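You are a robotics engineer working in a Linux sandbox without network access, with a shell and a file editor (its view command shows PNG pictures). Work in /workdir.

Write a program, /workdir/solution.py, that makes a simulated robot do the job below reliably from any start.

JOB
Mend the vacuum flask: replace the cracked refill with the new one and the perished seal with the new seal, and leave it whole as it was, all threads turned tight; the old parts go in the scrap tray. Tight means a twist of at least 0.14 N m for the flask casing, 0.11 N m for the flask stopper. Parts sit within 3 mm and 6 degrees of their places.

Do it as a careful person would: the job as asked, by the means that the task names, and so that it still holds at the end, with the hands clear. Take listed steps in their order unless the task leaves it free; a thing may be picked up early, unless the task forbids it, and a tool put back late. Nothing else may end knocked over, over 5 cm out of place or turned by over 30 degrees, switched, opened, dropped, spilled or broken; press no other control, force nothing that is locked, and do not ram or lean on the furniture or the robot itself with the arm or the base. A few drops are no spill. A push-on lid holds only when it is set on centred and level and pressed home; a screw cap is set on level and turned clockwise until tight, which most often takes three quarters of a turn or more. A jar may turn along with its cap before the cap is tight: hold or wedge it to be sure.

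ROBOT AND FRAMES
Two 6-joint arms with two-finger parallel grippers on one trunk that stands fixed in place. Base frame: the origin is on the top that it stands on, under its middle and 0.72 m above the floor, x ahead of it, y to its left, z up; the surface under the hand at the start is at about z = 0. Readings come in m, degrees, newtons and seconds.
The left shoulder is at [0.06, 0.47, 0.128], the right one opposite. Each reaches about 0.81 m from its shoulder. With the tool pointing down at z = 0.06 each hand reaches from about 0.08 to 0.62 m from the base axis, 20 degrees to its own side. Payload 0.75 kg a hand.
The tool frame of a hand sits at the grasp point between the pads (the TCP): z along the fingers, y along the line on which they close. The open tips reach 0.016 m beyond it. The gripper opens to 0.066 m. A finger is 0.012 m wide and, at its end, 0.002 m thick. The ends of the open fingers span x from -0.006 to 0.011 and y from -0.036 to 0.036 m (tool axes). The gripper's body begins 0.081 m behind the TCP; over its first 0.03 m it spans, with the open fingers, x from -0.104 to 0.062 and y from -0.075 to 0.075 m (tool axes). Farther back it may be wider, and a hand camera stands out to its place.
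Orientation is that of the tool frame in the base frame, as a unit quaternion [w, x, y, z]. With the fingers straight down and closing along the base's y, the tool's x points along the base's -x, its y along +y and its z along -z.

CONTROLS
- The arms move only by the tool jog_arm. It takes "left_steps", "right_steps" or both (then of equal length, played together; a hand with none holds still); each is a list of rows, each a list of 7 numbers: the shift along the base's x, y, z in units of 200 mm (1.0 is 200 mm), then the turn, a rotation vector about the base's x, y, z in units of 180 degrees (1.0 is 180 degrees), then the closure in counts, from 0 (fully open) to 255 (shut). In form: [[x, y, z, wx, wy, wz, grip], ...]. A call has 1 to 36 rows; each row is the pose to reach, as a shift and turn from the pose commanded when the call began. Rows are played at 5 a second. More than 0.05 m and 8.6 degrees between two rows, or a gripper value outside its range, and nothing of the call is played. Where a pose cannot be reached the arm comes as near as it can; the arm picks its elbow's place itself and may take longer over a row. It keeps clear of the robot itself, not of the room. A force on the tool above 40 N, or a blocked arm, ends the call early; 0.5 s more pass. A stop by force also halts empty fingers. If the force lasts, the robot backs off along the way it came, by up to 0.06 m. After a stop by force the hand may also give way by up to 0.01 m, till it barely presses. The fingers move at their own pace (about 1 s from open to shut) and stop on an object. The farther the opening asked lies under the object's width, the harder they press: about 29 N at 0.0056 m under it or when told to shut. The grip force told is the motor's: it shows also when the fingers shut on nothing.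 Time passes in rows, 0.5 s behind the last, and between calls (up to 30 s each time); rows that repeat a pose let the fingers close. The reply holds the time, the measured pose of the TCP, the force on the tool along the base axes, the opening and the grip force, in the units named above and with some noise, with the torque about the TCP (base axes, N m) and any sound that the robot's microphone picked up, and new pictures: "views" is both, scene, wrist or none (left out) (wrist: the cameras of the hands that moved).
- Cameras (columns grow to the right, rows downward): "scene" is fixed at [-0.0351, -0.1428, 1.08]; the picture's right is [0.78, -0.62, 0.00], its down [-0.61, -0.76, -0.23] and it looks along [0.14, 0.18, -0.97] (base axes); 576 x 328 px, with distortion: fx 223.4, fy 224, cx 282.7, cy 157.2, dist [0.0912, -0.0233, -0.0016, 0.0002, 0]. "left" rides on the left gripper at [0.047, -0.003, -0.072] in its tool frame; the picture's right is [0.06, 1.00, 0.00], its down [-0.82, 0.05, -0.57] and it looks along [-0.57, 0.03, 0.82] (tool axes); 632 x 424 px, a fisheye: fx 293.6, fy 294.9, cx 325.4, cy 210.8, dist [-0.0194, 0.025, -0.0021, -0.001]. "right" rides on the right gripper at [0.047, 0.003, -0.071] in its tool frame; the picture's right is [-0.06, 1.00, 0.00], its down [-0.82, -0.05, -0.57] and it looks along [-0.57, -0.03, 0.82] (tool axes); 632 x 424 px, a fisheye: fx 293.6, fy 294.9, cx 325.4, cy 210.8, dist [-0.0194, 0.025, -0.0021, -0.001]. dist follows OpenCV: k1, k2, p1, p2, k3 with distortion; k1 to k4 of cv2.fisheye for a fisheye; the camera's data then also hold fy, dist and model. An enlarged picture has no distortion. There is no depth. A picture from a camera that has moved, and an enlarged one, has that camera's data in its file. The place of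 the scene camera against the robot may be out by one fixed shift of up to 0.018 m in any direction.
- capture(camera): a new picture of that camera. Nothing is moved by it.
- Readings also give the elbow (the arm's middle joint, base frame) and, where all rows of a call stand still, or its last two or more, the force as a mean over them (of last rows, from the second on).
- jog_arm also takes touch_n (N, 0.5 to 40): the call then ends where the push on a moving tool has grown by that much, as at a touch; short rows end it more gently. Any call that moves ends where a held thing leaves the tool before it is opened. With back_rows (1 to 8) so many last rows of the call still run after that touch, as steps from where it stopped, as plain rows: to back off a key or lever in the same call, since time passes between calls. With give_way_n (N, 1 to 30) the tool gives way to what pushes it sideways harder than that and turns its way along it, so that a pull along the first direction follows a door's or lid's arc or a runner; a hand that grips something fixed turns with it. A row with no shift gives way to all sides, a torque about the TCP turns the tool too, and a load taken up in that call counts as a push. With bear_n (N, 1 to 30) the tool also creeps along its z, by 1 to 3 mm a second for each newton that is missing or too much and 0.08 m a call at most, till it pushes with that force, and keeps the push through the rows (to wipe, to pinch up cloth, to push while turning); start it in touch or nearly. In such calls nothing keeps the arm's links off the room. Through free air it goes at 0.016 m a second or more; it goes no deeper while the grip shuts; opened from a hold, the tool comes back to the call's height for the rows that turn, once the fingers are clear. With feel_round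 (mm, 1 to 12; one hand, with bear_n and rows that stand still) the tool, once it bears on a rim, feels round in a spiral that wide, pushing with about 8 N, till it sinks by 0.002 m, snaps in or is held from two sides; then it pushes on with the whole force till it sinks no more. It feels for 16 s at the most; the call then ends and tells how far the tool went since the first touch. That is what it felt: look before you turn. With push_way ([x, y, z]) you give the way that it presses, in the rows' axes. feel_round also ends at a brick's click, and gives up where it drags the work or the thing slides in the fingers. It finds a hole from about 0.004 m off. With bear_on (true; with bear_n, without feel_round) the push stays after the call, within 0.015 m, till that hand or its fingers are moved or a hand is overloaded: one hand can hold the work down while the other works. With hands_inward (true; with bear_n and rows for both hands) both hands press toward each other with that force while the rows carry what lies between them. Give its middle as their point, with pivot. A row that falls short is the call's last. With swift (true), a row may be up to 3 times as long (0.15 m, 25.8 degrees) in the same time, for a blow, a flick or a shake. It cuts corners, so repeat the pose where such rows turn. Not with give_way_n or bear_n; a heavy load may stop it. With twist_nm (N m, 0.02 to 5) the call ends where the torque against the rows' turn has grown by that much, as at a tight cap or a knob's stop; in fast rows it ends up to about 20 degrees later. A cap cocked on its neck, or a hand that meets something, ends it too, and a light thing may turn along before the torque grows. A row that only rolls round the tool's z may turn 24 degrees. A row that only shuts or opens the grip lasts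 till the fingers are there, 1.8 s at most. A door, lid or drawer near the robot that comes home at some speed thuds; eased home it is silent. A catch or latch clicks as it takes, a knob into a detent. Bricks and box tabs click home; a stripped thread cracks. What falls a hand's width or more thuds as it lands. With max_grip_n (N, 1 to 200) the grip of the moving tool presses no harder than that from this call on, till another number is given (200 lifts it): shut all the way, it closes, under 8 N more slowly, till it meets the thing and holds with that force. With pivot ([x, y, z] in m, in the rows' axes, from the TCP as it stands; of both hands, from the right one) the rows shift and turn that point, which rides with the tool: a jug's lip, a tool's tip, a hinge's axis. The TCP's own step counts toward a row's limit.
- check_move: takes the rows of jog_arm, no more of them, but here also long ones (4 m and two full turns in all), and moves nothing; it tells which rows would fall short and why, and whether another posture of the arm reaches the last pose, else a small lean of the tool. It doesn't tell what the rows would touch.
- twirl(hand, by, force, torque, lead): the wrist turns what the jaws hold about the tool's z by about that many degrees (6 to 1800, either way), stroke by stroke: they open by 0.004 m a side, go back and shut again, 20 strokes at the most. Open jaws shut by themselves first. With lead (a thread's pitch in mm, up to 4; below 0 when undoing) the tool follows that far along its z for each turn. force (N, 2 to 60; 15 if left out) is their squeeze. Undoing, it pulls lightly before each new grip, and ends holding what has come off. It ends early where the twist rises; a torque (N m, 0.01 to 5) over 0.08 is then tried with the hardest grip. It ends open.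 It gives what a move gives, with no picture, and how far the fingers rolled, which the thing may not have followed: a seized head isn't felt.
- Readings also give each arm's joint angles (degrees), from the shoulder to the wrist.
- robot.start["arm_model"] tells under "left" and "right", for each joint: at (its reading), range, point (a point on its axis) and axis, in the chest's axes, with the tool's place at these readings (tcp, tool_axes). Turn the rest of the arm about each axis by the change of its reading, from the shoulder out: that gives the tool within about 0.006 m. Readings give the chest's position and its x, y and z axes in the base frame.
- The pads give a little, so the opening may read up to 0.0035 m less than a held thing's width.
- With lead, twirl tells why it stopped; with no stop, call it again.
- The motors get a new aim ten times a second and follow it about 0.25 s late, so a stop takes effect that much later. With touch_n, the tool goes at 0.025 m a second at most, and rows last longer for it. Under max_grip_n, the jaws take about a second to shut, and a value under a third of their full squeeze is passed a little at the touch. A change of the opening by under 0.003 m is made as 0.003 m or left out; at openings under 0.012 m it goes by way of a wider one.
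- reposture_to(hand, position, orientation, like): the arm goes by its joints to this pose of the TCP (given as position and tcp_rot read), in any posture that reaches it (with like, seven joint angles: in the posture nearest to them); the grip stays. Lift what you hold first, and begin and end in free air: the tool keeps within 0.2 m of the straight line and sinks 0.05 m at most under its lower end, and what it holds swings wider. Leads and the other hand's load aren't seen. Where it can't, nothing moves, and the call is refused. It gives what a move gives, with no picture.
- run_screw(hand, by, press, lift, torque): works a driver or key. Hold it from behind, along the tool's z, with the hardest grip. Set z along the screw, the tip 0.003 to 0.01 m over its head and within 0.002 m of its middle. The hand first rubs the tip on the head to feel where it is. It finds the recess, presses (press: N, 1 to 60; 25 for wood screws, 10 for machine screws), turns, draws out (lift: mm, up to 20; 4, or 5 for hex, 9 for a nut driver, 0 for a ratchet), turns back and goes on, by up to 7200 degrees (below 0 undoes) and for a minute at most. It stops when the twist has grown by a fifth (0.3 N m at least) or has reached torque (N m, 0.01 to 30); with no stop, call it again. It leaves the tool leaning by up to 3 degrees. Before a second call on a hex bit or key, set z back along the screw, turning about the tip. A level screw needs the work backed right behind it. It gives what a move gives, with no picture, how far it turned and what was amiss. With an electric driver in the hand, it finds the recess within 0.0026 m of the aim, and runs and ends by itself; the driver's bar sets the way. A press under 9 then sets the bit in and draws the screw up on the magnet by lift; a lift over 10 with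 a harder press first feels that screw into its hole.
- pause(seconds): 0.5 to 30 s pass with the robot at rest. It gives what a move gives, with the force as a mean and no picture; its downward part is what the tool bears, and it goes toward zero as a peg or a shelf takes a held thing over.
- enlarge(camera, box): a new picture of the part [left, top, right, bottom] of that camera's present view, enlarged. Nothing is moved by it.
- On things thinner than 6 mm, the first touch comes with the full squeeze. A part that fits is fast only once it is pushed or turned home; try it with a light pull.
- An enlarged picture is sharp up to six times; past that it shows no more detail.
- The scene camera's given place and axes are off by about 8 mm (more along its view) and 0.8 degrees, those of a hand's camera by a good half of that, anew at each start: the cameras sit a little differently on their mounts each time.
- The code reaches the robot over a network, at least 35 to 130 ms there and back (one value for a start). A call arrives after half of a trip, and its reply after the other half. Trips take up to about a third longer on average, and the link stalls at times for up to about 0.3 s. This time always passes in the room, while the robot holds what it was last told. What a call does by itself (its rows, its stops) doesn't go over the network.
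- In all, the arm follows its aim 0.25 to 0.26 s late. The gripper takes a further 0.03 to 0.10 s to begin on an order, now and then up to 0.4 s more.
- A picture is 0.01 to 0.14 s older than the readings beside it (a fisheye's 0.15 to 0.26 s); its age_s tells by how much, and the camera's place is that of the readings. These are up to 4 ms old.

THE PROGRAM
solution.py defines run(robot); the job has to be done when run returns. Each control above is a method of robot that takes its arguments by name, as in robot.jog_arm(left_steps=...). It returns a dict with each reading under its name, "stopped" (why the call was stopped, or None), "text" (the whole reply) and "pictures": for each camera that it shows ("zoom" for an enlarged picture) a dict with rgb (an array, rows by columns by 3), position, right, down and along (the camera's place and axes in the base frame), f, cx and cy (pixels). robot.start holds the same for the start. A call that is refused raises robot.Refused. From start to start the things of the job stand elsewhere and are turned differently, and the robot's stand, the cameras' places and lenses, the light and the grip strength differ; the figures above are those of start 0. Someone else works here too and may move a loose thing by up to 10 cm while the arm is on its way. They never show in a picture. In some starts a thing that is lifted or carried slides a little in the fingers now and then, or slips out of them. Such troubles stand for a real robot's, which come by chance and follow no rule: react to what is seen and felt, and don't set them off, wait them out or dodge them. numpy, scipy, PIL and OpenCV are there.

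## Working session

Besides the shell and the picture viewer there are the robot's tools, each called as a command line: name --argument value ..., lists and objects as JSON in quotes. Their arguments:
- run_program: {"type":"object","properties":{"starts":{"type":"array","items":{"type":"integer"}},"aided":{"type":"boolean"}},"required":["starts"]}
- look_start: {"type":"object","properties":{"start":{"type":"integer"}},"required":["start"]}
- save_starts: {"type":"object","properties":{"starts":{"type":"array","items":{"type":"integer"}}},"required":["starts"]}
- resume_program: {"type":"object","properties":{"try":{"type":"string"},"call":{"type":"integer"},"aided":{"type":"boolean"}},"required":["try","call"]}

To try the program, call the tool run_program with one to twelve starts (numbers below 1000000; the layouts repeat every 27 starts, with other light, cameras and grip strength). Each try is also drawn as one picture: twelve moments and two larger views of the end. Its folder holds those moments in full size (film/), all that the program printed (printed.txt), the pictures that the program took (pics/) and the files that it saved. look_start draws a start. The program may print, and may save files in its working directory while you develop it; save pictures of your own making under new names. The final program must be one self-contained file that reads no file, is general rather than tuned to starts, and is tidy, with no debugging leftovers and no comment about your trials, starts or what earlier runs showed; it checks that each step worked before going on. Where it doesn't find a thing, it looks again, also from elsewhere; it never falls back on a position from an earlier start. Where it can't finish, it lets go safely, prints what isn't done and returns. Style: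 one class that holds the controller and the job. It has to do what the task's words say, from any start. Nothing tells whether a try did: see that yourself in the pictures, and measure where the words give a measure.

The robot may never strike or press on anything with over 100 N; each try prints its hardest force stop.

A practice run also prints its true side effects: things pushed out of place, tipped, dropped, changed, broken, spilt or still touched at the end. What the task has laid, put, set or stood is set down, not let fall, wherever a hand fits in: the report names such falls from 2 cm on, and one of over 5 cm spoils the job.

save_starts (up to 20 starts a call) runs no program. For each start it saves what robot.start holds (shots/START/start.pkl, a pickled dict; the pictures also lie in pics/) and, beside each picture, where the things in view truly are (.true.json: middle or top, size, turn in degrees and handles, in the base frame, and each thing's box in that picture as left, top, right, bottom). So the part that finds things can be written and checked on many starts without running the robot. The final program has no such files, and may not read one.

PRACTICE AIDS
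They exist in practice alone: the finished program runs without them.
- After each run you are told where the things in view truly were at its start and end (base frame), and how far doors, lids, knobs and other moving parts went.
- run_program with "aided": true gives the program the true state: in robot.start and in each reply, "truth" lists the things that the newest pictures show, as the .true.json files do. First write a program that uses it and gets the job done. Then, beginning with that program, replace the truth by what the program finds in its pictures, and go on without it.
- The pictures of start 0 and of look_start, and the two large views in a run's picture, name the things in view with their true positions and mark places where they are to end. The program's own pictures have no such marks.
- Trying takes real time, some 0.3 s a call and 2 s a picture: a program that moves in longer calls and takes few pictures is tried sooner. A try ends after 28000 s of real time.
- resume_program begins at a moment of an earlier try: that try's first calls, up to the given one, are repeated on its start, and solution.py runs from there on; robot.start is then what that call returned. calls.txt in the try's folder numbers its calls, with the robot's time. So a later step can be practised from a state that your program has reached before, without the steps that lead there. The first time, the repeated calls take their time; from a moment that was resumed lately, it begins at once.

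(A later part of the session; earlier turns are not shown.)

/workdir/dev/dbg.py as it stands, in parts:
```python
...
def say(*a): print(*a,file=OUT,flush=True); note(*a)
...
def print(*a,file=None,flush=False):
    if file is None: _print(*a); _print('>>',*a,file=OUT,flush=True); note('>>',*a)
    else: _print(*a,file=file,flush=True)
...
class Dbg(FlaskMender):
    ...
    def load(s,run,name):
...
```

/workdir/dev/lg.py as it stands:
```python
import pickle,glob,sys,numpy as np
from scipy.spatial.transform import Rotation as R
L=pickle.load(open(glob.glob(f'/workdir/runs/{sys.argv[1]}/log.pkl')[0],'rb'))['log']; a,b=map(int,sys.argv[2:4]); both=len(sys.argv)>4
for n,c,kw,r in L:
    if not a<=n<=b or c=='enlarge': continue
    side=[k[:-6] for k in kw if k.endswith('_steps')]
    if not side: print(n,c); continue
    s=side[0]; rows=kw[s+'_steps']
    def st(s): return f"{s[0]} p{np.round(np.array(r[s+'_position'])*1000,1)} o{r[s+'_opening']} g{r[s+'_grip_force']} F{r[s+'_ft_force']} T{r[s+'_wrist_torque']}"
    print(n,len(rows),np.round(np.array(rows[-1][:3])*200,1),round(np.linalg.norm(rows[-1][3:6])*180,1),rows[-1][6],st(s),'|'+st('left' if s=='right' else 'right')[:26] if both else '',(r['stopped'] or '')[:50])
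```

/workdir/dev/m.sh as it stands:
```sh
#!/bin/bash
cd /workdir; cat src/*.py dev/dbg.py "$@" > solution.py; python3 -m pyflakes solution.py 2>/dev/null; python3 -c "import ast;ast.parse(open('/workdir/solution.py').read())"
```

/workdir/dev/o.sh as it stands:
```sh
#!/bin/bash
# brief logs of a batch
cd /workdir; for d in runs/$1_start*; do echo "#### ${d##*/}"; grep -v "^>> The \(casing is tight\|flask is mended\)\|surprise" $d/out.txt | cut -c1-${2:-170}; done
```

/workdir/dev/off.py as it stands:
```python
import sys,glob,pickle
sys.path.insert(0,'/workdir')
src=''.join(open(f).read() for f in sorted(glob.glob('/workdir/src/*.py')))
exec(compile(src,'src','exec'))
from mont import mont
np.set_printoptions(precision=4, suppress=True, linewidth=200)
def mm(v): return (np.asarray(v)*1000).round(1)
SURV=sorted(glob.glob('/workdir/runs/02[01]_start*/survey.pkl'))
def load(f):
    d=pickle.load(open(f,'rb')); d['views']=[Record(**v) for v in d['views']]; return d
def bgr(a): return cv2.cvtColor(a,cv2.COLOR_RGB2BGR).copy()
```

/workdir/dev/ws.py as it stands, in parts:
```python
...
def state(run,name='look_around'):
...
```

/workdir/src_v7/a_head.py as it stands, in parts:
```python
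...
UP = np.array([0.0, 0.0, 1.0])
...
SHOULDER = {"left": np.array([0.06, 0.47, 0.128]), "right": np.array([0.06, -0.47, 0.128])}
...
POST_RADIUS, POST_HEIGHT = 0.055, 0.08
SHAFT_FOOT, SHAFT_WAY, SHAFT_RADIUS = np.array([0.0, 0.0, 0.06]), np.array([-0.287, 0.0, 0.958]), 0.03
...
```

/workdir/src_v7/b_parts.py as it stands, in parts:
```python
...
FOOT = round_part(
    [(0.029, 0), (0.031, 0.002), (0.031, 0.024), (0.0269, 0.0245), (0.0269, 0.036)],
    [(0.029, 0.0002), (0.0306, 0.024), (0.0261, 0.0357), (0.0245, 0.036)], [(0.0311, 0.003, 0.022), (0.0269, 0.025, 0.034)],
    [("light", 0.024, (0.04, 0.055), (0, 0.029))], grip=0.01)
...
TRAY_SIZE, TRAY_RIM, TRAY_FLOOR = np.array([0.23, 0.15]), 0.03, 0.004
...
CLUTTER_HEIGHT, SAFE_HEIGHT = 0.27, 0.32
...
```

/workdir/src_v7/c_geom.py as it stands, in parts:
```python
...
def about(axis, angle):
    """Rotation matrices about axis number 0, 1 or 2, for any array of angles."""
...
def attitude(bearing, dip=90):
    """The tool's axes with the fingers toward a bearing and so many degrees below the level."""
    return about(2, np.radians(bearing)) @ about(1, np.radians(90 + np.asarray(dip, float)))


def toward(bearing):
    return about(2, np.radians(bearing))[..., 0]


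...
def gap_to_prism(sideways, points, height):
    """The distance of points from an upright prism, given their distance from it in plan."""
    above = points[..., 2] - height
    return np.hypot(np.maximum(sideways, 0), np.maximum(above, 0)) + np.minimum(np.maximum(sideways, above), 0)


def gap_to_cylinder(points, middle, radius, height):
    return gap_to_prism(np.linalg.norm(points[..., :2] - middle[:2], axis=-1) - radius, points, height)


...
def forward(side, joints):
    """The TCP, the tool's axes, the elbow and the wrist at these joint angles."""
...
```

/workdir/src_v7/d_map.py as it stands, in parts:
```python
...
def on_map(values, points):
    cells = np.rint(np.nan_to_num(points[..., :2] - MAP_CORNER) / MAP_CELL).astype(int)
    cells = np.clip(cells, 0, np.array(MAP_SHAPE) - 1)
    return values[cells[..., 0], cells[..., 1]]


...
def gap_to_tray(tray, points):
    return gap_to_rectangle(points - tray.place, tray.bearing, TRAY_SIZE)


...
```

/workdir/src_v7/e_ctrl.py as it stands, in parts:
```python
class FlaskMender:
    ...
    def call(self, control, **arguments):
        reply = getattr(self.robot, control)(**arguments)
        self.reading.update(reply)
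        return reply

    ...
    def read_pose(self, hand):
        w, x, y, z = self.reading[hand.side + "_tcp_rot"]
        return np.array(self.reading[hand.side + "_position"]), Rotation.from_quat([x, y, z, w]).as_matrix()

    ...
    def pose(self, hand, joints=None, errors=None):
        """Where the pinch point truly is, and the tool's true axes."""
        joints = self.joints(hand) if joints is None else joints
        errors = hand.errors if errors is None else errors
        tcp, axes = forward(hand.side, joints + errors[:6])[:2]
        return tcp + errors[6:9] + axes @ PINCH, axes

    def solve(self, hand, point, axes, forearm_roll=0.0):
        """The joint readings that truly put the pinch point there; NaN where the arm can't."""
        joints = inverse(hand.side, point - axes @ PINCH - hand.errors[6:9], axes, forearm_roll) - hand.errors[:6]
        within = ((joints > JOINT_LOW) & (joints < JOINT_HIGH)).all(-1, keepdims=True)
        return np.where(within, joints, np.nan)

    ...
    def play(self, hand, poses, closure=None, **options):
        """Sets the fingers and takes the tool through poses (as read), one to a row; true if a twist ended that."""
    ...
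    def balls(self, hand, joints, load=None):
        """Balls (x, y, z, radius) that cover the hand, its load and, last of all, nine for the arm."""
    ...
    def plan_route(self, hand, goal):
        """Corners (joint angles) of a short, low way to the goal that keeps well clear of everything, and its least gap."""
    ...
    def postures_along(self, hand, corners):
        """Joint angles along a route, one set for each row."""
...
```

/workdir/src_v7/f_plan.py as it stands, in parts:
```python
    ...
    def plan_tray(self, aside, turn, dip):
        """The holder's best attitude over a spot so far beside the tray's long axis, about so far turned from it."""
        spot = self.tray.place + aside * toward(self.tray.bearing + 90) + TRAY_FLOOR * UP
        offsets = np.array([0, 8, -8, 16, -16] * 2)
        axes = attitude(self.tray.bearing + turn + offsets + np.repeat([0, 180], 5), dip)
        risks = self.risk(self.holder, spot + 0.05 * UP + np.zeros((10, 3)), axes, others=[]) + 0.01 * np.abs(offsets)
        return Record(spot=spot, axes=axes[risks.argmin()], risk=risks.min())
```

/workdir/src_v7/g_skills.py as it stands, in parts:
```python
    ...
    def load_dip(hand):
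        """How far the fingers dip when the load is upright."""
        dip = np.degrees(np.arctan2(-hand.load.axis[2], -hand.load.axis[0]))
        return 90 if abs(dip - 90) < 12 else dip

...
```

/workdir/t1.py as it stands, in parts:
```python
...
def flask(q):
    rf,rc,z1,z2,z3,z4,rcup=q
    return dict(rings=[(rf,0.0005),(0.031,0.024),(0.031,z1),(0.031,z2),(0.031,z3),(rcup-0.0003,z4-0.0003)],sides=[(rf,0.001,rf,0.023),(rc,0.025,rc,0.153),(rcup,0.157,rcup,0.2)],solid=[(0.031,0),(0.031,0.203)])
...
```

```bash
cd /workdir; dev/o.sh 061 200
```

```text
#### 061_start13
   [301] route right gap 4 to [ -18.6 -147.2   30.9]
   [481] stage new refill [0.78 0.49]
   [700] travel ended off [-2.  3. -8.  2.  5. -2.] at [ 23. -28.  90.  -2. 117. -67.]
| look_around 40, grip_flask 105, unscrew_casing 225, park_casing 258, pull_old_seal 319, scrap_old_refi 359, scrap_old_seal 410, fit_new_refill 483, fit_new_seal 535, put_casing_on 592, tighten_casin
#### 061_start14
   [475] travel ended off [ 2. -2. -5. -3.  7.  4.] at [110. -23. 138.  -5.  67.   6.]
   [571] stage new refill [0.79 0.27]
| look_around 40, grip_flask 149, unscrew_casing 280, park_casing 313, pull_old_seal 378, scrap_old_refi 415, scrap_old_seal 503, fit_new_refill 573, fit_new_seal 631, put_casing_on 682, tighten_casin
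#### 061_start20
   [300] travel ended off [ 1. -2. -2. -7.  4.  8.] at [ 65. -22. 150.  26.  34. 124.]
   !! [315] jog_arm ["left hand out of reach, approached as far as the arm can: row 1 (row 1: the arm would meet the robot's body; s"]
   !! [327] jog_arm ["left hand out of reach, approached as far as the arm can: row 1 (row 1: the arm would meet the robot's body; s"]
   !! [350] REFUSED reposture_to it found no way there; nothing moved
   !! [351] REFUSED reposture_to it found no way there; nothing moved
   !! [352] REFUSED reposture_to it found no way there; nothing moved
   !! [353] REFUSED reposture_to it found no way there; nothing moved
   !! [354] REFUSED reposture_to it found no way there; nothing moved
   !! [355] REFUSED reposture_to it found no way there; nothing moved
>> scrap_old_refill: the right arm finds no way to turn its wrist over
   [355] at cross_over < travel < travel < lay_in_tray < scrap_old_refill
   !! [359] REFUSED reposture_to it found no way there; nothing moved
   !! [360] REFUSED reposture_to it found no way there; nothing moved
   !! [361] REFUSED reposture_to it found no way there; nothing moved
   !! [362] REFUSED reposture_to it found no way there; nothing moved
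   !! [363] REFUSED reposture_to it found no way there; nothing moved
   !! [364] REFUSED reposture_to it found no way there; nothing moved
>> scrap_old_refill: the right arm finds no way to turn its wrist over
   [364] at cross_over < travel < travel < lay_in_tray < scrap_old_refill
   !! [368] REFUSED reposture_to it found no way there; nothing moved
   !! [369] REFUSED reposture_to it found no way there; nothing moved
   !! [370] REFUSED reposture_to it found no way there; nothing moved
   !! [371] REFUSED reposture_to it found no way there; nothing moved
   !! [372] REFUSED reposture_to it found no way there; nothing moved
   !! [373] REFUSED reposture_to it found no way there; nothing moved
>> scrap_old_refill: the right arm finds no way to turn its wrist over
   [373] at cross_over < travel < travel < lay_in_tray < scrap_old_refill
   !! [377] REFUSED reposture_to it found no way there; nothing moved
   !! [378] REFUSED reposture_to it found no way there; nothing moved
   !! [379] REFUSED reposture_to it found no way there; nothing moved
   !! [380] REFUSED reposture_to it found no way there; nothing moved
   !! [381] REFUSED reposture_to it found no way there; nothing moved
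   !! [382] REFUSED reposture_to it found no way there; nothing moved
>> scrap_old_refill: the right arm finds no way to turn its wrist over
   [382] at cross_over < travel < travel < lay_in_tray < scrap_old_refill
   !! [386] jog_arm ['right hand out of reach, approached as far as the arm can: row 7 (row 7: joint 6 at its end (1 is at the shoul']
   [386] travel ended off [ 11. -16.  -8. -79.  80. 147.] at [  76.    0.  127. -143.   15.  174.]
>> <lambda>: the cracked refill has swung in the fingers
   [388] at bring < set_down < put_aside < <lambda>
| look_around 66, grip_flask 88, unscrew_casing 220, park_casing 251, pull_old_seal 342 | calls 388 t 515.9
#### 061_start22
   [123] route right gap -6 to [ 87.6 176.2  48. ]
   [124] route right gap -6 to [ 87.6 176.2  48. ]
>> grip_flask: the right hand has no free way
   [124] at travel < travel < take_from_side < grip_flask
   [135] route right gap -6 to [ 87.7 176.4  48. ]
   [136] route right gap -6 to [ 87.7 176.4  48. ]
>> grip_flask: the right hand has no free way
   [136] at travel < travel < take_from_side < grip_flask
   [147] route right gap -6 to [ 87.7 176.4  48. ]
   [148] route right gap -6 to [ 87.7 176.4  48. ]
>> grip_flask: the right hand has no free way
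   [148] at travel < travel < take_from_side < grip_flask
   [159] route right gap -6 to [ 87.7 176.4  48. ]
   [160] route right gap -6 to [ 87.7 176.4  48. ]
>> grip_flask: the right hand has no free way
   [160] at travel < travel < take_from_side < grip_flask
>> Not done: grip_flask, unscrew_casing, park_casing, pull_old_seal, scrap_old_refill, scrap_old_seal, fit_new_refill, fit_new_seal, put_casing_on, tighten_casing, finish
| look_around 40, give_up 165 | calls 165 t 252.8
#### 061_start24
   [353] travel ended off [ 1. -3. -4. -2.  6. -1.] at [ 67.  -8. 121.   1.  78.  28.]
   [399] travel ended off [-1. -0. -6.  3.  8. -2.] at [ 76.  -1. 117.   0.  68. 131.]
   [429] fit l FOOT 0.36 off [-3.4 -5.8  2. ] tilt [0.7 0.9]
   [544] stage new refill [0.84 0.25]
   [784] travel ended off [-0.  2. -6.  1.  4. -2.] at [ 25. -28.  91.  -1. 118. -66.]
| look_around 40, grip_flask 106, unscrew_casing 246, park_casing 278, pull_old_seal 346, scrap_old_refi 383, scrap_old_seal 426, fit_new_refill 546, fit_new_seal 607, put_casing_on 662, tighten_casin
#### 061_start9
   [89] route left gap -21 to [ 142.1 -109.4   48. ]
   [90] route left gap -21 to [ 142.1 -109.4   48. ]
>> grip_flask: the left hand has no free way
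   [90] at travel < travel < take_from_side < grip_flask
   [101] route left gap -19 to [ 142.  -109.4   48. ]
   [102] route left gap -19 to [ 142.  -109.4   48. ]
>> grip_flask: the left hand has no free way
   [102] at travel < travel < take_from_side < grip_flask
   [113] route left gap -19 to [ 142.  -109.4   48. ]
   [114] route left gap -19 to [ 142.  -109.4   48. ]
>> grip_flask: the left hand has no free way
   [114] at travel < travel < take_from_side < grip_flask
   [125] route left gap -19 to [ 142.  -109.4   48. ]
   [126] route left gap -19 to [ 142.  -109.4   48. ]
>> grip_flask: the left hand has no free way
   [126] at travel < travel < take_from_side < grip_flask
>> Not done: grip_flask, unscrew_casing, park_casing, pull_old_seal, scrap_old_refill, scrap_old_seal, fit_new_refill, fit_new_seal, put_casing_on, tighten_casing, finish
| look_around 40, give_up 131 | calls 131 t 202.3
```

```bash
cd /workdir; cat dev/ws.py; ls runs/061_start9 runs/061_start20 | head -80; grep -n "" runs/061_start9/more.txt | sed -n 1,60p | cut -c1-200
```

```text
from off import *
import glob,sys
def state(run,name='look_around'):
    d=pickle.load(open(glob.glob(f'/workdir/runs/{run}/state_{name}.pkl')[0],'rb'))
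    s=FlaskMender.__new__(FlaskMender); vars(s).update(d)
    SH=dict(FLASK=FLASK,CASING=CASING,REFILL=REFILL,NEW_SEAL=NEW_SEAL,OLD_SEAL=OLD_SEAL,SEALED=SEALED,UNSEALED=UNSEALED,FOOT=FOOT)
    for h in s.hands:
        h.errors=s.belief[h.slots[0]:h.slots[-1]+1]
        if h.load: h.load.shape=SH[h.load.shape.key]
    for t in s.things: t.place=s.belief[t.slots[0]:t.slots[-1]+1]; t.shape=SH[t.shape.key]
    s.q={h.side:s.solve(h,np.array([0.22,0.4*(1 if h.side=='left' else -1),SAFE_HEIGHT]),attitude(-90*(1 if h.side=='left' else -1))) for h in s.hands}
    s.joints=lambda h:s.q[h.side]
    return s
def draw(s,marks=()):
    im=np.zeros(MAP_SHAPE+(3,),np.uint8); im[s.off_table>0]=(90,60,40); im[s.bare]=(200,150,100); im[s.clutter==0]=(0,0,200)
    pts=map_points(); im[np.abs(gap_to_tray(s.tray,pts))<0.003]=0; im[apart(pts,SHAFT_FOOT)<POST_RADIUS]=60
    for sh in SHOULDER.values(): im[apart(pts,sh)<0.105]=60
    for t in s.things:
        if t.standing: im[apart(pts,t.place)<t.shape.radius]=255
    for m in marks: im[np.abs(apart(pts,m)-0.03)<0.002]=(0,255,0)
    return im[::-1,::-1].copy()
if __name__=='__main__':
    ims=[]
    for run in sys.argv[1:]:
        s=state(run); w=s.choose_work_spot(); print(run,mm(w.spot),w.bearing.round(),round(w.risk,2)); ims.append(draw(s,[w.spot]))
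        spots=s.free_spots(s.flask); spots=spots[(spots[:,0]>0.08)&(s.reach_of(s.worker, spots) < 0.55) & (s.reach_of(s.holder, spots) < 0.8)]
        offsets=np.arange(-52.5,53,7.5); bearings=bearing_of(spots - SHOULDER[s.holder.side])[:, None] + offsets
        rs=[s.risk(*pose,ignore=s.things,others=[]) for pose in s.poses_at_work(spots[:,None],bearings)]
        tot=rs[0].max(0)+rs[1].max(0)
        for k in np.argsort(tot.min(1))[:4]:
            j=tot[k].argmin(); print('  ',mm(spots[k]),offsets[j],rs[0][:,k,j].round(1),rs[1][:,k,j].round(1))
    cv2.imwrite('/workdir/v/m.png',np.hstack(ims))
def recolour(s,view):
    points = map_points()[s.bare][::7]; points = points[in_sight(view, points)]
    view.table_colour = usual_colour([view], points[np.argsort(apart(points, view.eye))[:1500]])
runs/061_start20:
calls.txt
film
film.png
fit069.jpg
fit072.jpg
fit075.jpg
fit080.jpg
fit098.jpg
fit229.jpg
fit232.jpg
fit254.jpg
fit263.jpg
fit270.jpg
fit281.jpg
fit297.jpg
fit302.jpg
fit348.jpg
fit388.jpg
log.pkl
more.txt
out.txt
pics
printed.txt
snap299.jpg
snap304.jpg
solution.py
state_grip_flask.pkl
state_look_around.pkl
state_park_casing.pkl
state_pull_old_seal.pkl
state_unscrew_casing.pkl

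runs/061_start9:
calls.txt
film
film.png
fit043.jpg
fit048.jpg
fit064.jpg
fit089.jpg
fit098.jpg
fit101.jpg
fit110.jpg
fit113.jpg
fit122.jpg
fit125.jpg
log.pkl
more.txt
out.txt
pics
printed.txt
solution.py
state_give_up.pkl
state_look_around.pkl
1:   peak flask [127.5 -77.5   0. ] 0.28
2:   peak flask [185.  572.5   0. ] 0.09
3:   peak flask [ 137.5 -150.     0. ] 0.09
4:   peak new seal [ 227.5 -295.     0. ] 0.41
5:   peak new seal [410. 430.   0.] 0.11
6:   peak new seal [260.  262.5   0. ] 0.08
7:   peak new refill [  12.5 -112.5    0. ] 0.36
8:   peak new refill [67.5  7.5  0. ] 0.14
9:   peak new refill [40. 55.  0.] 0.13
10:== saved look_around at call 40 t=60.6
11:   T flask foot [0.138, -0.079, 0.018] yaw -59.0 tilt 0 [0.0, 0.036]
12:   T new refill [0.025, -0.116, 0.073] yaw 119.0 tilt 0 [0.0, 0.145]
13:   T new seal [0.237, -0.302, 0.006] yaw -56.0 tilt 0 [0.0, 0.012]
14:   T flask casing [0.138, -0.079, 0.103] yaw -59.0 tilt 0 [0.024, 0.182]
15:   T flask cup [0.138, -0.079, 0.179] yaw -59.0 tilt 0 [0.155, 0.203]
16:   [43] fit r FLASK 0.93 off [0.7 1.8 6.6] tilt [-0.4 -1.2]
17:      [43] surprise 14
18:   [48] fit r FLASK 0.89 off [ 0.3 -0.3  0.8] tilt [-0.2 -0.3]
19:[60] grip r p=[126.  -76.7 134.3] z=[-0.1 -0.1] F=[-0.2, 0.6, -0.2] T=[-0.06, 0.0, 0.01] o=0.061 gf=32.5
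20:   [64] load r sees FLASK 0.92 0.84 off [0.8 0.1 0.4] tilt [-0.3 -0.5] was [ 0.  -0.6]
21:[79] pushed True off [0.1 1.7 7.7] r p=[ 130.1 -183.4  133.5] z=[0.1 0.3] F=[0.3, 0.4, 8.7] T=[0.26, 0.09, 0.06] o=0.061 gf=32.9
22:   [89] fit r FLASK 0.93 off [ 0.1 -2.3 -0.3] tilt [-0.   0.1]
23:   [89] route left gap -21 to [ 142.1 -109.4   48. ]
24:   [90] route left gap -21 to [ 142.1 -109.4   48. ]
25:>> grip_flask: the left hand has no free way
26:Traceback (most recent call last):
27:  File "solution.py", line 1866, in attempt
28:    step()
29:    ~~~~^^
30:  File "solution.py", line 1617, in grip_flask
31:    self.take_from_side(FOOT_HOLD, flask)
32:    ~~~~~~~~~~~~~~~~~~~^^^^^^^^^^^^^^^^^^
33:  File "solution.py", line 1470, in take_from_side
34:    self.travel(hand, flask.place + UP * (hold.height + 0.035) - 0.075 * way, axes)
35:    ~~~~~~~~~~~^^^^^^^^^^^^^^^^^^^^^^^^^^^^^^^^^^^^^^^^^^^^^^^^^^^^^^^^^^^^^^^^^^^^
36:  File "solution.py", line 1936, in travel
37:    r=super().travel(hand,point,axes,*a,**k); d=np.degrees(s.joints(hand)-s.solve(hand,point,axes))
38:  File "solution.py", line 872, in travel
39:    self.require(gap > -0.006, f"the {hand.side} hand has no free way")
40:    ~~~~~~~~~~~~^^^^^^^^^^^^^^^^^^^^^^^^^^^^^^^^^^^^^^^^^^^^^^^^^^^^^^^
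41:  File "solution.py", line 620, in require
42:    raise RuntimeError(complaint)
43:RuntimeError: the left hand has no free way
44:
45:   [90] at travel < travel < take_from_side < grip_flask
46:[90]  l p=[219.2 407.4 326.7] z=[-0.6  2.4] F=[0.4, 0.3, 0.7] T=[-0.02, 0.02, 0.01] o=0.0661 gf=0.2
47:[90]  r p=[ 220.3 -398.3  322.6] z=[-1.2  1. ] F=[-1.1, 0.6, -2.4] T=[-0.01, -0.11, -0.01] o=0.0661 gf=0.0
48:   T flask foot [0.142, -0.186, 0.018] yaw -62.0 tilt 0 [0.0, 0.036]
49:   T new refill [0.025, -0.116, 0.073] yaw 119.0 tilt 0 [0.0, 0.145]
50:   T new seal [0.237, -0.302, 0.006] yaw -56.0 tilt 0 [0.0, 0.012]
51:   T flask casing [0.142, -0.186, 0.103] yaw -62.0 tilt 0 [0.024, 0.182]
52:   T flask cup [0.142, -0.186, 0.179] yaw -62.0 tilt 0 [0.155, 0.203]
53:   [98] fit r FLASK 0.93 off [-0.1  0.5 -0.1] tilt [ 0.  -0.2]
54:   [101] fit r FLASK 0.94 off [-0.2 -0.1 -0.3] tilt [0.1 0. ]
55:   [101] route left gap -19 to [ 142.  -109.4   48. ]
56:   [102] route left gap -19 to [ 142.  -109.4   48. ]
57:>> grip_flask: the left hand has no free way
58:Traceback (most recent call last):
59:  File "solution.py", line 1866, in attempt
60:    step()
```

```bash
cd /workdir; python3 dev/lg.py 061_start20 296 352 | cut -c1-220
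```

```text
296 pause
298 pause
299 capture
300 33 [  10.1   85.8 -159.2] 135.0 255 l p[116.9 228.7  58.6] o0.0096 g27.6 F[0.5, 0.0, 2.1] T[0.08, 0.06, -0.06]  
301 pause
303 pause
304 capture
305 1 [-0.1 -0.6 -3.2] 2.1 255 l p[116.  227.5  54.2] o0.0096 g28.5 F[0.3, -0.4, 2.4] T[0.08, 0.02, -0.07]  
306 1 [ 0.9  1.2 -3. ] 0.4 255 l p[117.3 228.8  51.9] o0.0096 g27.9 F[1.3, -0.7, 3.0] T[0.11, 0.06, -0.1]  
307 1 [-1.5 -0.4 -3. ] 0.4 255 l p[116.7 228.6  48.7] o0.0096 g28.2 F[1.8, -0.2, 2.4] T[0.07, 0.06, -0.07]  
308 1 [ 0.4  0.2 -3. ] 0.2 255 l p[116.1 228.8  46. ] o0.0096 g27.9 F[-0.1, -0.5, 1.9] T[0.06, 0.04, -0.05]  
309 1 [ 1.5  0.1 -3. ] 0.4 255 l p[117.2 229.4  41.8] o0.0096 g28.0 F[0.8, 1.3, 1.2] T[0.06, 0.07, -0.06]  
310 1 [ 0.2 -0.5 -3.1] 0.2 255 l p[117.8 228.8  39.3] o0.0096 g27.8 F[-0.2, 0.4, 1.8] T[0.05, 0.02, -0.11]  
311 1 [-0.4  0.2 -3.1] 0.3 255 l p[117.4 227.8  36.9] o0.0096 g28.5 F[1.3, -0.4, 1.4] T[0.12, 0.07, -0.07]  
312 1 [ 0.2  1.2 -3. ] 0.2 255 l p[118.  229.   33.8] o0.0096 g28.2 F[0.0, 0.5, 3.3] T[0.03, -0.05, -0.02]  
313 1 [-0.3  0.1 -3. ] 0.4 255 l p[116.9 228.2  31.7] o0.0096 g27.8 F[-1.2, 0.0, 6.0] T[0.03, -0.05, -0.14]  
314 1 [ 1.  1. -3.] 0.4 255 l p[116.8 227.2  30.4] o0.0092 g28.2 F[-1.9, -0.9, 13.1] T[0.06, 0.02, -0.09]  
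315 1 [ 1.  2. -3.] 0.4 255 l p[116.8 227.1  30.4] o0.0092 g28.1 F[-3.8, 0.4, 9.0] T[-0.08, -0.06, 0.06]  
316 1 [ 0.   0.  -2.5] 0.0 255 l p[116.9 227.1  30.3] o0.0092 g27.7 F[-2.1, -0.4, 9.1] T[-0.03, -0.1, 0.07]  
317 1 [ 0.   0.  -2.5] 0.0 255 l p[116.9 227.1  30.3] o0.0092 g28.6 F[-2.9, -0.3, 8.4] T[-0.04, -0.09, 0.07]  
318 1 [ 0.   0.  -2.5] 0.0 255 l p[117.  227.2  30.3] o0.0092 g27.9 F[-3.4, -1.3, 8.9] T[-0.05, -0.08, 0.03]  
319 1 [ 0.   0.  -2.5] 0.0 255 l p[117.  227.2  30.3] o0.0092 g27.7 F[-2.6, -0.4, 8.5] T[-0.05, -0.07, 0.06]  
320 1 [ 0.   0.  -2.5] 0.0 255 l p[117.1 227.2  30.3] o0.0092 g28.3 F[-2.5, -0.6, 8.3] T[-0.01, -0.07, 0.03]  
321 1 [ 0.   0.  -2.5] 0.0 255 l p[117.1 227.2  30.3] o0.0092 g28.2 F[-3.0, -0.1, 8.9] T[-0.05, -0.09, 0.05]  
322 4 [-1.6 -2.4 16.8] 0.6 255 l p[115.5 233.1  37.4] o0.0092 g27.9 F[0.6, -1.0, -3.7] T[-0.05, -0.02, 0.09]  
323 1 [ 1.6 -0.2 -8.5] 0.5 255 l p[118.  227.7  36.1] o0.0092 g28.3 F[0.8, -1.0, 3.2] T[0.09, 0.06, -0.08]  
324 1 [-1.3  1.5 -3.2] 0.8 255 l p[118.5 228.8  33. ] o0.0092 g28.4 F[1.3, 0.9, 1.2] T[0.04, 0.14, -0.04]  
325 1 [-1.1 -0.  -2.8] 0.3 255 l p[117.2 228.6  30.2] o0.0092 g27.9 F[0.1, -0.1, 1.7] T[0.07, 0.07, -0.08]  
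326 1 [ 1.8  0.9 -3.1] 0.4 255 l p[117.2 228.4  29.7] o0.0092 g27.9 F[1.1, 2.6, 8.1] T[0.18, 0.0, -0.07]  
327 1 [ 0.6  0.8 -3. ] 0.3 255 l p[117.3 228.3  29.7] o0.0092 g27.9 F[-0.5, 0.1, 7.5] T[0.15, -0.02, -0.12]  
328 1 [ 0.   0.  -2.5] 0.0 255 l p[117.3 228.3  29.6] o0.0092 g27.8 F[-0.3, 0.4, 8.3] T[0.15, 0.01, -0.07]  
329 1 [ 0.   0.  -2.5] 0.0 255 l p[117.3 228.3  29.6] o0.0092 g27.5 F[-0.2, -0.5, 8.4] T[0.11, 0.03, -0.08]  
330 1 [ 0.   0.  -2.5] 0.0 255 l p[117.4 228.3  29.6] o0.0092 g27.8 F[1.2, -0.7, 8.0] T[0.1, 0.01, -0.07]  
331 1 [ 0.   0.  -2.5] 0.0 255 l p[117.4 228.3  29.6] o0.0092 g28.2 F[-0.1, -0.8, 7.0] T[0.08, -0.01, -0.08]  
332 1 [ 0.   0.  -2.5] 0.0 255 l p[117.4 228.3  29.6] o0.0092 g28.5 F[-0.5, -1.9, 7.4] T[0.12, -0.01, -0.06]  
333 1 [ 0.   0.  -2.5] 0.0 255 l p[117.4 228.3  29.6] o0.0092 g28.2 F[0.3, -1.2, 7.7] T[0.12, 0.01, -0.07]  
334 1 [ 0.   0.  -2.5] 0.0 255 l p[117.4 228.3  29.6] o0.0092 g28.2 F[-0.2, -0.9, 7.1] T[0.07, 0.0, -0.02]  
335 1 [ 0.   0.  -2.5] 0.0 255 l p[117.4 228.3  29.6] o0.0092 g27.7 F[0.0, -0.8, 6.6] T[0.03, -0.02, -0.11]  
336 1 [ 0.   0.  -2.5] 0.0 255 l p[117.4 228.3  29.5] o0.0092 g28.4 F[0.5, -0.6, 6.7] T[0.09, 0.02, -0.1]  
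337 1 [ 0.   0.  -2.5] 0.0 255 l p[117.4 228.3  29.5] o0.0092 g28.5 F[-0.7, -0.8, 6.5] T[0.1, -0.01, -0.11]  
338 5 [-1.9 -1.4 24.9] 0.4 255 l p[113.7 233.   46.1] o0.0092 g28.1 F[0.4, -0.5, -2.7] T[-0.06, -0.03, 0.07]  
339 2 [0. 0. 0.] 0.0 170 l p[113.7 232.8  46.6] o0.0226 g0.0 F[0.6, -1.9, -3.7] T[-0.07, -0.06, 0.07]  
340 2 [-0.5 -0.3 15.9] 0.2 170 l p[113.5 232.   61.3] o0.0226 g0.1 F[0.1, -0.1, -3.5] T[-0.08, -0.02, 0.05]  
341 2 [-0.2  0.5 17. ] 0.3 170 l p[112.5 232.4  78. ] o0.0226 g0.0 F[-0.5, -1.4, -3.2] T[-0.08, -0.07, 0.05]  
342 2 [0. 0. 0.] 0.0 0 l p[113.  232.6  79.7] o0.0659 g0.1 F[0.5, -0.9, -1.4] T[0.01, 0.03, 0.01]  
343 25 [105.3 163.7 256.6] 168.4 0 l p[221.6 389.7 336.4] o0.0659 g0.1 F[0.2, -0.1, -2.6] T[-0.04, -0.09, -0.02]  
344 4 [ 0.6  0.  22.3] 0.6 255 r p[ 81.2 127.7  80.3] o0.0462 g18.3 F[2.5, 6.1, -2.7] T[0.15, 0.14, 0.05]  
345 6 [ 0.8  3.8 34.5] 1.6 255 r p[ 81.6 129.1 102.6] o0.0462 g18.7 F[-0.1, 0.6, -4.2] T[0.01, -0.03, -0.05]  
346 4 [-0.   0.3 24.6] 1.1 255 r p[ 81.3 129.6 129. ] o0.0462 g18.7 F[0.4, 0.2, -4.5] T[0.0, 0.04, 0.07]  
347 pause
349 14 [  48.4 -144.3   31.4] 90.6 255 r p[131.1 -11.1 175. ] o0.0462 g18.7 F[1.8, 4.9, -1.6] T[-0.05, 0.04, 0.05]  
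```

```bash
cd /workdir/dev; cat off.py | head -30; cat > x16.py <<'EOF'
from ws import *
def parts(s,hand,q,load=None):
    b=s.balls(hand,q,load); m,r=b[:,:3],b[:,3]
    out={}
    out['post']=(np.minimum(gap_to_cylinder(m, SHAFT_FOOT, POST_RADIUS, POST_HEIGHT),np.linalg.norm(np.cross(m - SHAFT_FOOT, SHAFT_WAY), axis=-1) - SHAFT_RADIUS)-r)
    for t in s.things:
        if t.standing: out[t.name]=gap_to_cylinder(m,t.place,t.shape.radius,t.place[2]+t.shape.height)-r
    out['tray']=gap_to_prism(gap_to_tray(s.tray, m), m, TRAY_RIM)-r
    out['clutter']=gap_to_prism(on_map(s.clutter, m), m, CLUTTER_HEIGHT)-r
    for side,sh in SHOULDER.items():
        g=np.minimum(gap_to_cylinder(m,sh,0.105,0.02),gap_to_cylinder(m,sh,0.09,0.17))-r
        out['sh'+side]=g[:-9] if side==hand.side else g
    out['table']=m[:,2]+0.016-r
    k=min(out,key=lambda k:out[k].min()); return k,int(out[k].argmin()),round(out[k].min()*1000)
if __name__=='__main__':
  for run in ('061_start9','061_start22'):
    s=state(run,'give_up'); h=s.holder; f=s.flask; way=toward(s.work.bearing); ax=attitude(s.work.bearing,30)
    print(run,mm(f.place),s.work.bearing,s.work.risk)
    p=f.place+UP*0.048-0.075*way; goal=s.solve(h,p,ax); print('goal',np.degrees(goal).round(),parts(s,h,goal))
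    route,gap=s.plan_route(h,goal); print(gap)
    for a,b in zip(route[:-1],route[1:]):
        print([ (parts(s,h,a+(b-a)*t)) for t in (0.25,0.5,0.75,1)], mm(s.pose(h,b)[0]))
EOF
python3 x16.py
```

```text
import sys,glob,pickle
sys.path.insert(0,'/workdir')
src=''.join(open(f).read() for f in sorted(glob.glob('/workdir/src/*.py')))
exec(compile(src,'src','exec'))
from mont import mont
np.set_printoptions(precision=4, suppress=True, linewidth=200)
def mm(v): return (np.asarray(v)*1000).round(1)
SURV=sorted(glob.glob('/workdir/runs/02[01]_start*/survey.pkl'))
def load(f):
    d=pickle.load(open(f,'rb')); d['views']=[Record(**v) for v in d['views']]; return d
def bgr(a): return cv2.cvtColor(a,cv2.COLOR_RGB2BGR).copy()
061_start9 [ 130.5 -183.5   -0. ] -98.84216033164695 0.13316732324871394
goal [ 72.  28. 106. -60. -25.  50.] ('clutter', 15, 24)
-0.018500000167638066
[('clutter', 0, 138), ('clutter', 0, 138), ('clutter', 0, 138), ('clutter', 0, 138)] [220. 400. 320.]
[('clutter', 0, 67), ('clutter', 0, 30), ('clutter', 0, 22), ('clutter', 0, 14)] [253.3 114.7 280.8]
[('clutter', 0, 5), ('clutter', 1, 4), ('clutter', 4, 7), ('clutter', 15, 26)] [ 142.  -109.4  230. ]
[('clutter', 15, -8), ('clutter', 15, -19), ('clutter', 15, -8), ('clutter', 15, 24)] [ 142.  -109.4   48. ]
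061_start22 [ 69.2 249.1   0. ] 104.26745208168198 0.06268627722134139
goal [ 80.  37.  89. -77. -20.  63.] ('post', 15, 19)
-0.006292168337543981
[('clutter', 29, 143), ('clutter', 29, 143), ('clutter', 29, 143), ('clutter', 29, 143)] [ 220. -400.  330.]
[('clutter', 29, 162), ('clutter', 30, 178), ('clutter', 30, 188), ('clutter', 30, 194)] [ 280.2 -101.5  339.1]
[('clutter', 30, 196), ('clutter', 30, 196), ('post', 15, 152), ('post', 15, 109)] [ 87.7 176.4 330. ]
[('flask', 0, 65), ('flask', 2, 47), ('new refill', 10, -6), ('post', 15, 19)] [ 87.7 176.4  48. ]
```

```bash
cd /workdir/dev; cat > x17.py <<'EOF'
from ws import *
d=pickle.load(open('/workdir/runs/061_start20/log.pkl','rb'))
for n,c,kw,r in d['log']:
    if n in (343,346,349,356,357,358,365,383,384,385,386): print(n,c,r.get('right_joint angles'),r.get('right_position'),r.get('left_position'),r['stopped'])
EOF
python3 x17.py; grep -n "reposture" /workdir/runs/061_start20/calls.txt | head -8 | cut -c1-300; cd /workdir; grep -c "reposture" runs/058*/calls.txt runs/061*/calls.txt; grep -h "REFUSED" runs/0[45]*/out.txt | sort | uniq -c | head
```

```text
343 jog_arm [72.2, 41.3, 0.0, 89.6, -75.5, -57.8, 49.0] [0.0812, 0.13, 0.08] [0.2216, 0.3897, 0.3364] None
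346 jog_arm [72.2, 35.3, 0.0, 89.4, -79.7, -55.9, 56.6] [0.0813, 0.1296, 0.129] [0.2212, 0.3902, 0.3383] None
349 jog_arm [79.4, -4.5, 0.0, 124.8, -110.9, -4.6, 171.2] [0.1311, -0.0111, 0.175] [0.221, 0.3902, 0.3389] None
356 pause [79.5, -4.5, 0.0, 124.9, -110.9, -4.4, 171.3] [0.1309, -0.0114, 0.1748] [0.2209, 0.3903, 0.3391] None
357 jog_arm [79.5, -4.6, 0.0, 124.9, -110.9, -4.4, 171.3] [0.1309, -0.0116, 0.1748] [0.2209, 0.3903, 0.3392] None
358 jog_arm [79.5, -4.6, 0.0, 125.0, -110.9, -4.4, 171.3] [0.1308, -0.012, 0.1751] [0.2209, 0.3903, 0.3393] None
365 pause [79.5, -4.6, 0.0, 125.0, -110.9, -4.3, 171.3] [0.1307, -0.0123, 0.1751] [0.2212, 0.3905, 0.3394] None
383 pause [79.5, -4.8, 0.0, 125.1, -110.9, -4.3, 171.3] [0.1305, -0.0127, 0.1753] [0.221, 0.3907, 0.3398] None
384 jog_arm [79.5, -4.8, 0.0, 125.2, -110.9, -4.3, 171.3] [0.1305, -0.0128, 0.1754] [0.221, 0.3907, 0.3399] None
385 jog_arm [79.5, -4.8, 0.0, 125.2, -110.9, -4.3, 171.3] [0.1305, -0.0128, 0.1754] [0.221, 0.3907, 0.3399] None
386 jog_arm [75.8, 0.2, 0.0, 127.0, -142.5, 15.5, 174.0] [0.2088, -0.014, 0.1637] [0.2206, 0.3906, 0.3402] None
260:260 389.5 s reposture_to
runs/058_start1/calls.txt:4
runs/058_start13/calls.txt:5
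runs/058_start14/calls.txt:0
runs/058_start20/calls.txt:2
runs/058_start21/calls.txt:4
runs/058_start22/calls.txt:4
runs/058_start23/calls.txt:4
runs/058_start24/calls.txt:0
runs/058_start25/calls.txt:4
runs/058_start26/calls.txt:2
runs/058_start9/calls.txt:2
runs/061_start13/calls.txt:6
runs/061_start14/calls.txt:4
runs/061_start20/calls.txt:1
runs/061_start22/calls.txt:0
runs/061_start24/calls.txt:0
runs/061_start9/calls.txt:0
      1    !! [103] REFUSED reposture_to it found no way there; nothing moved
      1    !! [678] REFUSED jog_arm row 1 steps farther than a row can; nothing moved
      1    !! [90] REFUSED reposture_to it found no way there; nothing moved
```

```bash
cd /workdir/dev; cat > x17.py <<'EOF'
from ws import *
from x16 import parts
st=pickle.load(open('/workdir/shots/0/start.pkl','rb'))
for j in st['arm_model']['right']['joints'] if 'joints' in st['arm_model']['right'] else []: print(j['range'],end=' ')
print()
s=state('061_start20','pull_old_seal'); h=s.holder; s.flask.shape=FOOT
s.q[h.side]=np.radians([72.2, 35.3, 89.4, -79.7, -55.9, 56.6])
load=h.load
plan=s.plan_tray(0.02*s.work.side,0,90+s.load_dip(h))
axis = plan.axes @ load.axis
middle = plan.spot + UP * (load.shape.height / 2 * abs(axis[2]) + load.shape.radius * np.hypot(*axis[:2]))
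point = middle - axis * load.shape.height / 2 - plan.axes @ load.base
goal=s.solve(h,point+0.05*UP,plan.axes); print(plan.risk,np.degrees(goal).round())
route,gap=s.plan_route(h,goal); print(np.degrees(route).round(),gap)
for q in s.postures_along(h,route): print(np.degrees(q).round(),mm(s.pose(h,q)[0]),parts(s,h,q,load))
EOF
python3 x17.py
```

```text
0.024834615987014835 [105. -21. 140.   2.  52. 143.]
[[ 72.  35.  89. -80. -56.  57.]
 [ 72.  35.  89. -80. -56.  57.]
 [ 77.  -1. 126. -80. -12. 135.]
 [105. -21. 140.   2.  52. 143.]
 [105. -21. 140.   2.  52. 143.]] 0.023999999999999945
[ 73.  32.  92. -80. -52.  63.] [ 96.8 137.2 132.3] ('flask', 22, 29)
[ 73.  29.  95. -80. -49.  70.] [ 99.3 129.9 135.5] ('flask', 22, 33)
[ 73.  26.  98. -80. -45.  76.] [102.1 121.4 138.2] ('flask', 22, 38)
[ 74.  23. 101. -80. -41.  83.] [105.3 111.8 140.5] ('flask', 22, 43)
[ 74.  20. 105. -80. -38.  89.] [108.8 101.1 142.3] ('post', 22, 49)
[ 74.  17. 108. -80. -34.  96.] [112.6  89.3 143.8] ('post', 22, 44)
[ 75.  14. 111. -80. -30. 102.] [116.7  76.4 144.9] ('post', 22, 39)
[ 75.  11. 114. -80. -27. 109.] [121.2  62.5 145.5] ('post', 22, 36)
[ 76.   8. 117. -80. -23. 115.] [125.8  47.7 145.8] ('post', 22, 36)
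[ 76.   5. 120. -80. -20. 122.] [130.8  31.9 145.6] ('post', 22, 36)
[ 76.   2. 123. -80. -16. 128.] [136.   15.3 145.1] ('post', 22, 39)
[ 77.  -1. 126. -80. -12. 135.] [141.4  -2.2 144.2] ('post', 22, 43)
[ 78.  -2. 126. -77.  -9. 135.] [140.8  -5.1 145.2] ('post', 22, 43)
[ 79.  -3. 127. -73.  -7. 136.] [139.9  -8.9 145.5] ('post', 22, 44)
[ 80.  -4. 128. -70.  -4. 136.] [138.7 -13.6 144.8] ('post', 22, 43)
[ 82.  -5. 128. -66.  -1. 136.] [137.1 -19.2 143.5] ('post', 22, 42)
[ 83.  -6. 129. -62.   2. 137.] [134.9 -25.5 141.3] ('post', 22, 41)
[ 84.  -7. 129. -59.   4. 137.] [132.2 -32.6 138.5] ('post', 22, 39)
[ 85.  -7. 130. -55.   7. 138.] [128.9 -40.4 135. ] ('post', 22, 37)
[ 87.  -8. 131. -52.  10. 138.] [124.9 -49.  131. ] ('post', 22, 34)
[ 88.  -9. 131. -48.  13. 138.] [120.2 -58.2 126.5] ('post', 22, 32)
[ 89. -10. 132. -45.  15. 139.] [114.8 -68.1 121.6] ('post', 22, 30)
[ 90. -11. 133. -41.  18. 139.] [108.6 -78.7 116.5] ('post', 22, 28)
[ 92. -12. 133. -37.  21. 139.] [101.7 -89.9 111.1] ('post', 22, 27)
[ 93. -13. 134. -34.  24. 140.] [  93.9 -101.7  105.7] ('post', 22, 28)
[ 94. -13. 134. -30.  27. 140.] [  85.5 -114.1  100.3] ('post', 22, 32)
[ 95. -14. 135. -27.  29. 140.] [  76.2 -127.1   95.1] ('post', 22, 37)
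[ 97. -15. 136. -23.  32. 141.] [  66.3 -140.6   90.1] ('tray', 6, 44)
[ 98. -16. 136. -19.  35. 141.] [  55.8 -154.6   85.5] ('tray', 22, 39)
[ 99. -17. 137. -16.  38. 142.] [  44.6 -169.2   81.4] ('tray', 22, 33)
[100. -18. 137. -12.  40. 142.] [  33.  -184.2   77.9] ('tray', 22, 30)
[102. -19. 138.  -9.  43. 142.] [  20.8 -199.7   75.1] ('tray', 22, 27)
[103. -20. 139.  -5.  46. 143.] [   8.4 -215.6   73. ] ('tray', 22, 25)
[104. -20. 139.  -1.  49. 143.] [  -4.3 -231.9   71.9] ('tray', 26, 24)
[105. -21. 140.   2.  52. 143.] [ -17.1 -248.6   71.7] ('tray', 26, 24)
```

```bash
cd /workdir/dev; python3 -c "
import pickle
st=pickle.load(open('/workdir/shots/0/start.pkl','rb'))
m=st['arm_model']['right']
print(type(m), m.keys() if hasattr(m,'keys') else '')
print(str(m)[:1500])
"; sed -n 345,360p /workdir/runs/061_start20/calls.txt; cat args.py; cat t_inhand.py | head -30
```

```text
<class 'dict'> dict_keys(['at', 'range', 'point', 'axis', 'slides', 'tcp', 'tool_axes'])
{'at': [49.64, 4.96, 0.0, 65.96, 0.14, 109.95, 49.35], 'range': [[-175.0, 175.0], [-104.0, 70.0], [0.0, 0.0], [2.0, 178.0], [-175.0, 175.0], [-105.0, 126.0], [-175.0, 175.0]], 'point': [[0.06, -0.47, -0.048], [0.06, -0.47, 0.0], [0.06, -0.47, 0.0], [0.1152, -0.405, 0.2938], [0.2376, -0.261, 0.3591], [0.2989, -0.189, 0.3918], [0.2976, -0.19, 0.2871]], 'axis': [[0.0, 0.0, 1.0], [-0.7619, 0.6476, 0.0], [0.0, 0.0, 0.0], [-0.7619, 0.6476, 0.0], [0.6121, 0.7201, 0.3269], [-0.7625, 0.647, 0.0024], [-0.0116, -0.01, -0.9999]], 'slides': [False, False, False, False, False, False, False], 'tcp': [0.2966, -0.191, 0.1921], 'tool_axes': [[-0.9999, -0.0049, 0.0109], [-0.005, 0.9999, -0.01], [-0.0108, -0.01, -0.9999]]}
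345 486.1 s jog_arm
346 487.5 s jog_arm
347 488.5 s pause
348 488.6 s enlarge
349 493.3 s jog_arm
350 495.1 s pause
351 496.1 s jog_arm
352 497.0 s jog_arm
353 500.0 s pause
354 500.9 s jog_arm
355 501.9 s jog_arm
356 504.8 s pause
357 505.8 s jog_arm
358 506.8 s jog_arm
359 509.5 s pause
360 510.5 s jog_arm
RUN,CALL='058_start21',409
def main(s):
    s.load(RUN,'scrap_old_seal'); s.n=CALL; h=s.worker; flask=s.flask
    s.find(h,flask); s.park(h); s.take_from_side(FOOT_HOLD,flask)
    def shot(t,tag):
        v=s.overview(h); s.fits[-1].update(name='hand'+t.shape.key,tag=tag,pose=s.pose(h),load=(h.load.base,h.load.axis),grip=t.shape.grip)
    for t,cases in ((s.refill,((90,0),(72,0),(107,0.012),(55,0.0))),(s.casing,((90,0),(72,0.02),(107,0))),(s.seal,((90,0),(70,0),(108,0)))):
        for dip,d in cases:
            s.find(h,t); plan=s.plan_pick(h,t,[dip])
            if plan.risk>4: say('skip',t.name,dip,plan.risk); continue
            s.reach_round(h,t,plan.axes); s.rise(h,s.pose(h)[0][2]+d)
            spot=t.place.copy(); s.lift(h,t,t.place); shot(t,f'{dip} table')
            s.travel(h,*s.upright(h,flask.place+UP*0.085,attitude(s.work.bearing+180,dip))) if dip in (90,72,107) else None
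            shot(t,f'{dip} foot')
            s.travel(h,*s.upright(h,spot+0.025*UP,plan.axes)); s.push_down(h,*s.upright(h,spot-0.008*UP,plan.axes)); s.put(t,s.load_pose(h)[0]*[1,1,0],0.003); s.let_go(h)
```

```bash
cd /workdir; cat > dev/t_rep.py <<'EOF'
def main(s):
    s.load('061_start20','pull_old_seal'); s.n=349; h=s.holder; s.flask.shape=FOOT
    s.call('pause',seconds=0.5)
    def rep(q):
        tcp,axes=forward(h.side,np.radians(q))[:2]; x,y,z,w=Rotation.from_matrix(axes).as_quat()
        try:
            s.call('reposture_to',hand=h.side,position=tcp.tolist(),orientation=[w,x,y,z],like=np.insert(np.array(q,float),2,0).tolist()); say('ok',q,s.reading['right_joint angles']); return True
        except s.robot.Refused: say('no',q); return False
    say(s.reading['right_joint angles'])
    rep([87,-8,131,-52,10,138]); rep([79,-3,127,-73,-12,136]); rep([80,-4,125,-110,10,171]);rep([80,-4,125,-110,10,150])
    tcp,axes=s.read_pose(h); s.play(h,[(tcp,axes@about(2,np.radians(-15)))]); say(s.reading['right_joint angles'])
    rep([87,-8,131,-52,10,138])
EOF
dev/m.sh dev/t_rep.py
```

```text
(no output)
```

resume_program --try "061_start20" --call 349 --aided true

```text
start 20: the program ran to its end; ended at 498 s after 7 calls; force stops 0; side effects: vac refill old is still touched; picture: runs/062_start20/film.png
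truly, at the start (base frame, m): flask foot middle [0.1, 0.137, 0.018], turned 79.0 degrees; new refill middle [0.016, 0.228, 0.073], turned -55.0 degrees; new seal middle [0.208, 0.229, 0.006], turned 34.0 degrees; flask casing middle [0.1, 0.137, 0.103], turned 79.0 degrees; flask cup middle [0.1, 0.137, 0.179], turned 79.0 degrees; scrap tray top [0.019, -0.228, 0.004], turned 51.0 degrees
truly, at the end (base frame, m): flask foot middle [0.099, 0.136, 0.018], turned 73.0 degrees; new refill middle [0.016, 0.228, 0.073], turned -55.0 degrees; new seal middle [0.208, 0.229, 0.006], turned 34.0 degrees; flask casing middle [-0.03, 0.13, 0.079], turned -53.0 degrees; flask cup middle [-0.03, 0.13, 0.155], turned -53.0 degrees; cracked refill middle [0.131, -0.051, 0.126], turned -18.0 degrees; perished seal middle [0.116, 0.214, 0.006], turned -161.0 degrees; scrap tray top [0.019, -0.228, 0.004], turned 51.0 degrees; scrap tray middle [0.019, -0.228, 0.015], turned 51.0 degrees; leaflet middle [-0.263, -0.159, 0.133], turned 85.0 degrees
```

```bash
cd /workdir; cat runs/062_start20/out.txt
```

```text
[79.5, -4.5, 0.0, 124.9, -110.9, -4.4, 171.3]
   !! [351] REFUSED reposture_to it found no way there; nothing moved
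no [87, -8, 131, -52, 10, 138]
ok [79, -3, 127, -73, -12, 136] [79.1, -2.7, 0.0, 127.1, -73.4, -12.0, 136.2]
   !! [353] REFUSED reposture_to it found no way there; nothing moved
no [80, -4, 125, -110, 10, 171]
   !! [354] REFUSED reposture_to it found no way there; nothing moved
no [80, -4, 125, -110, 10, 150]
[79.1, -2.6, 0.0, 127.1, -73.6, -12.0, 121.2]
ok [87, -8, 131, -52, 10, 138] [86.7, -6.7, 0.0, 131.1, -51.6, 9.5, 137.3]
|  | calls 356 t 498.2
```

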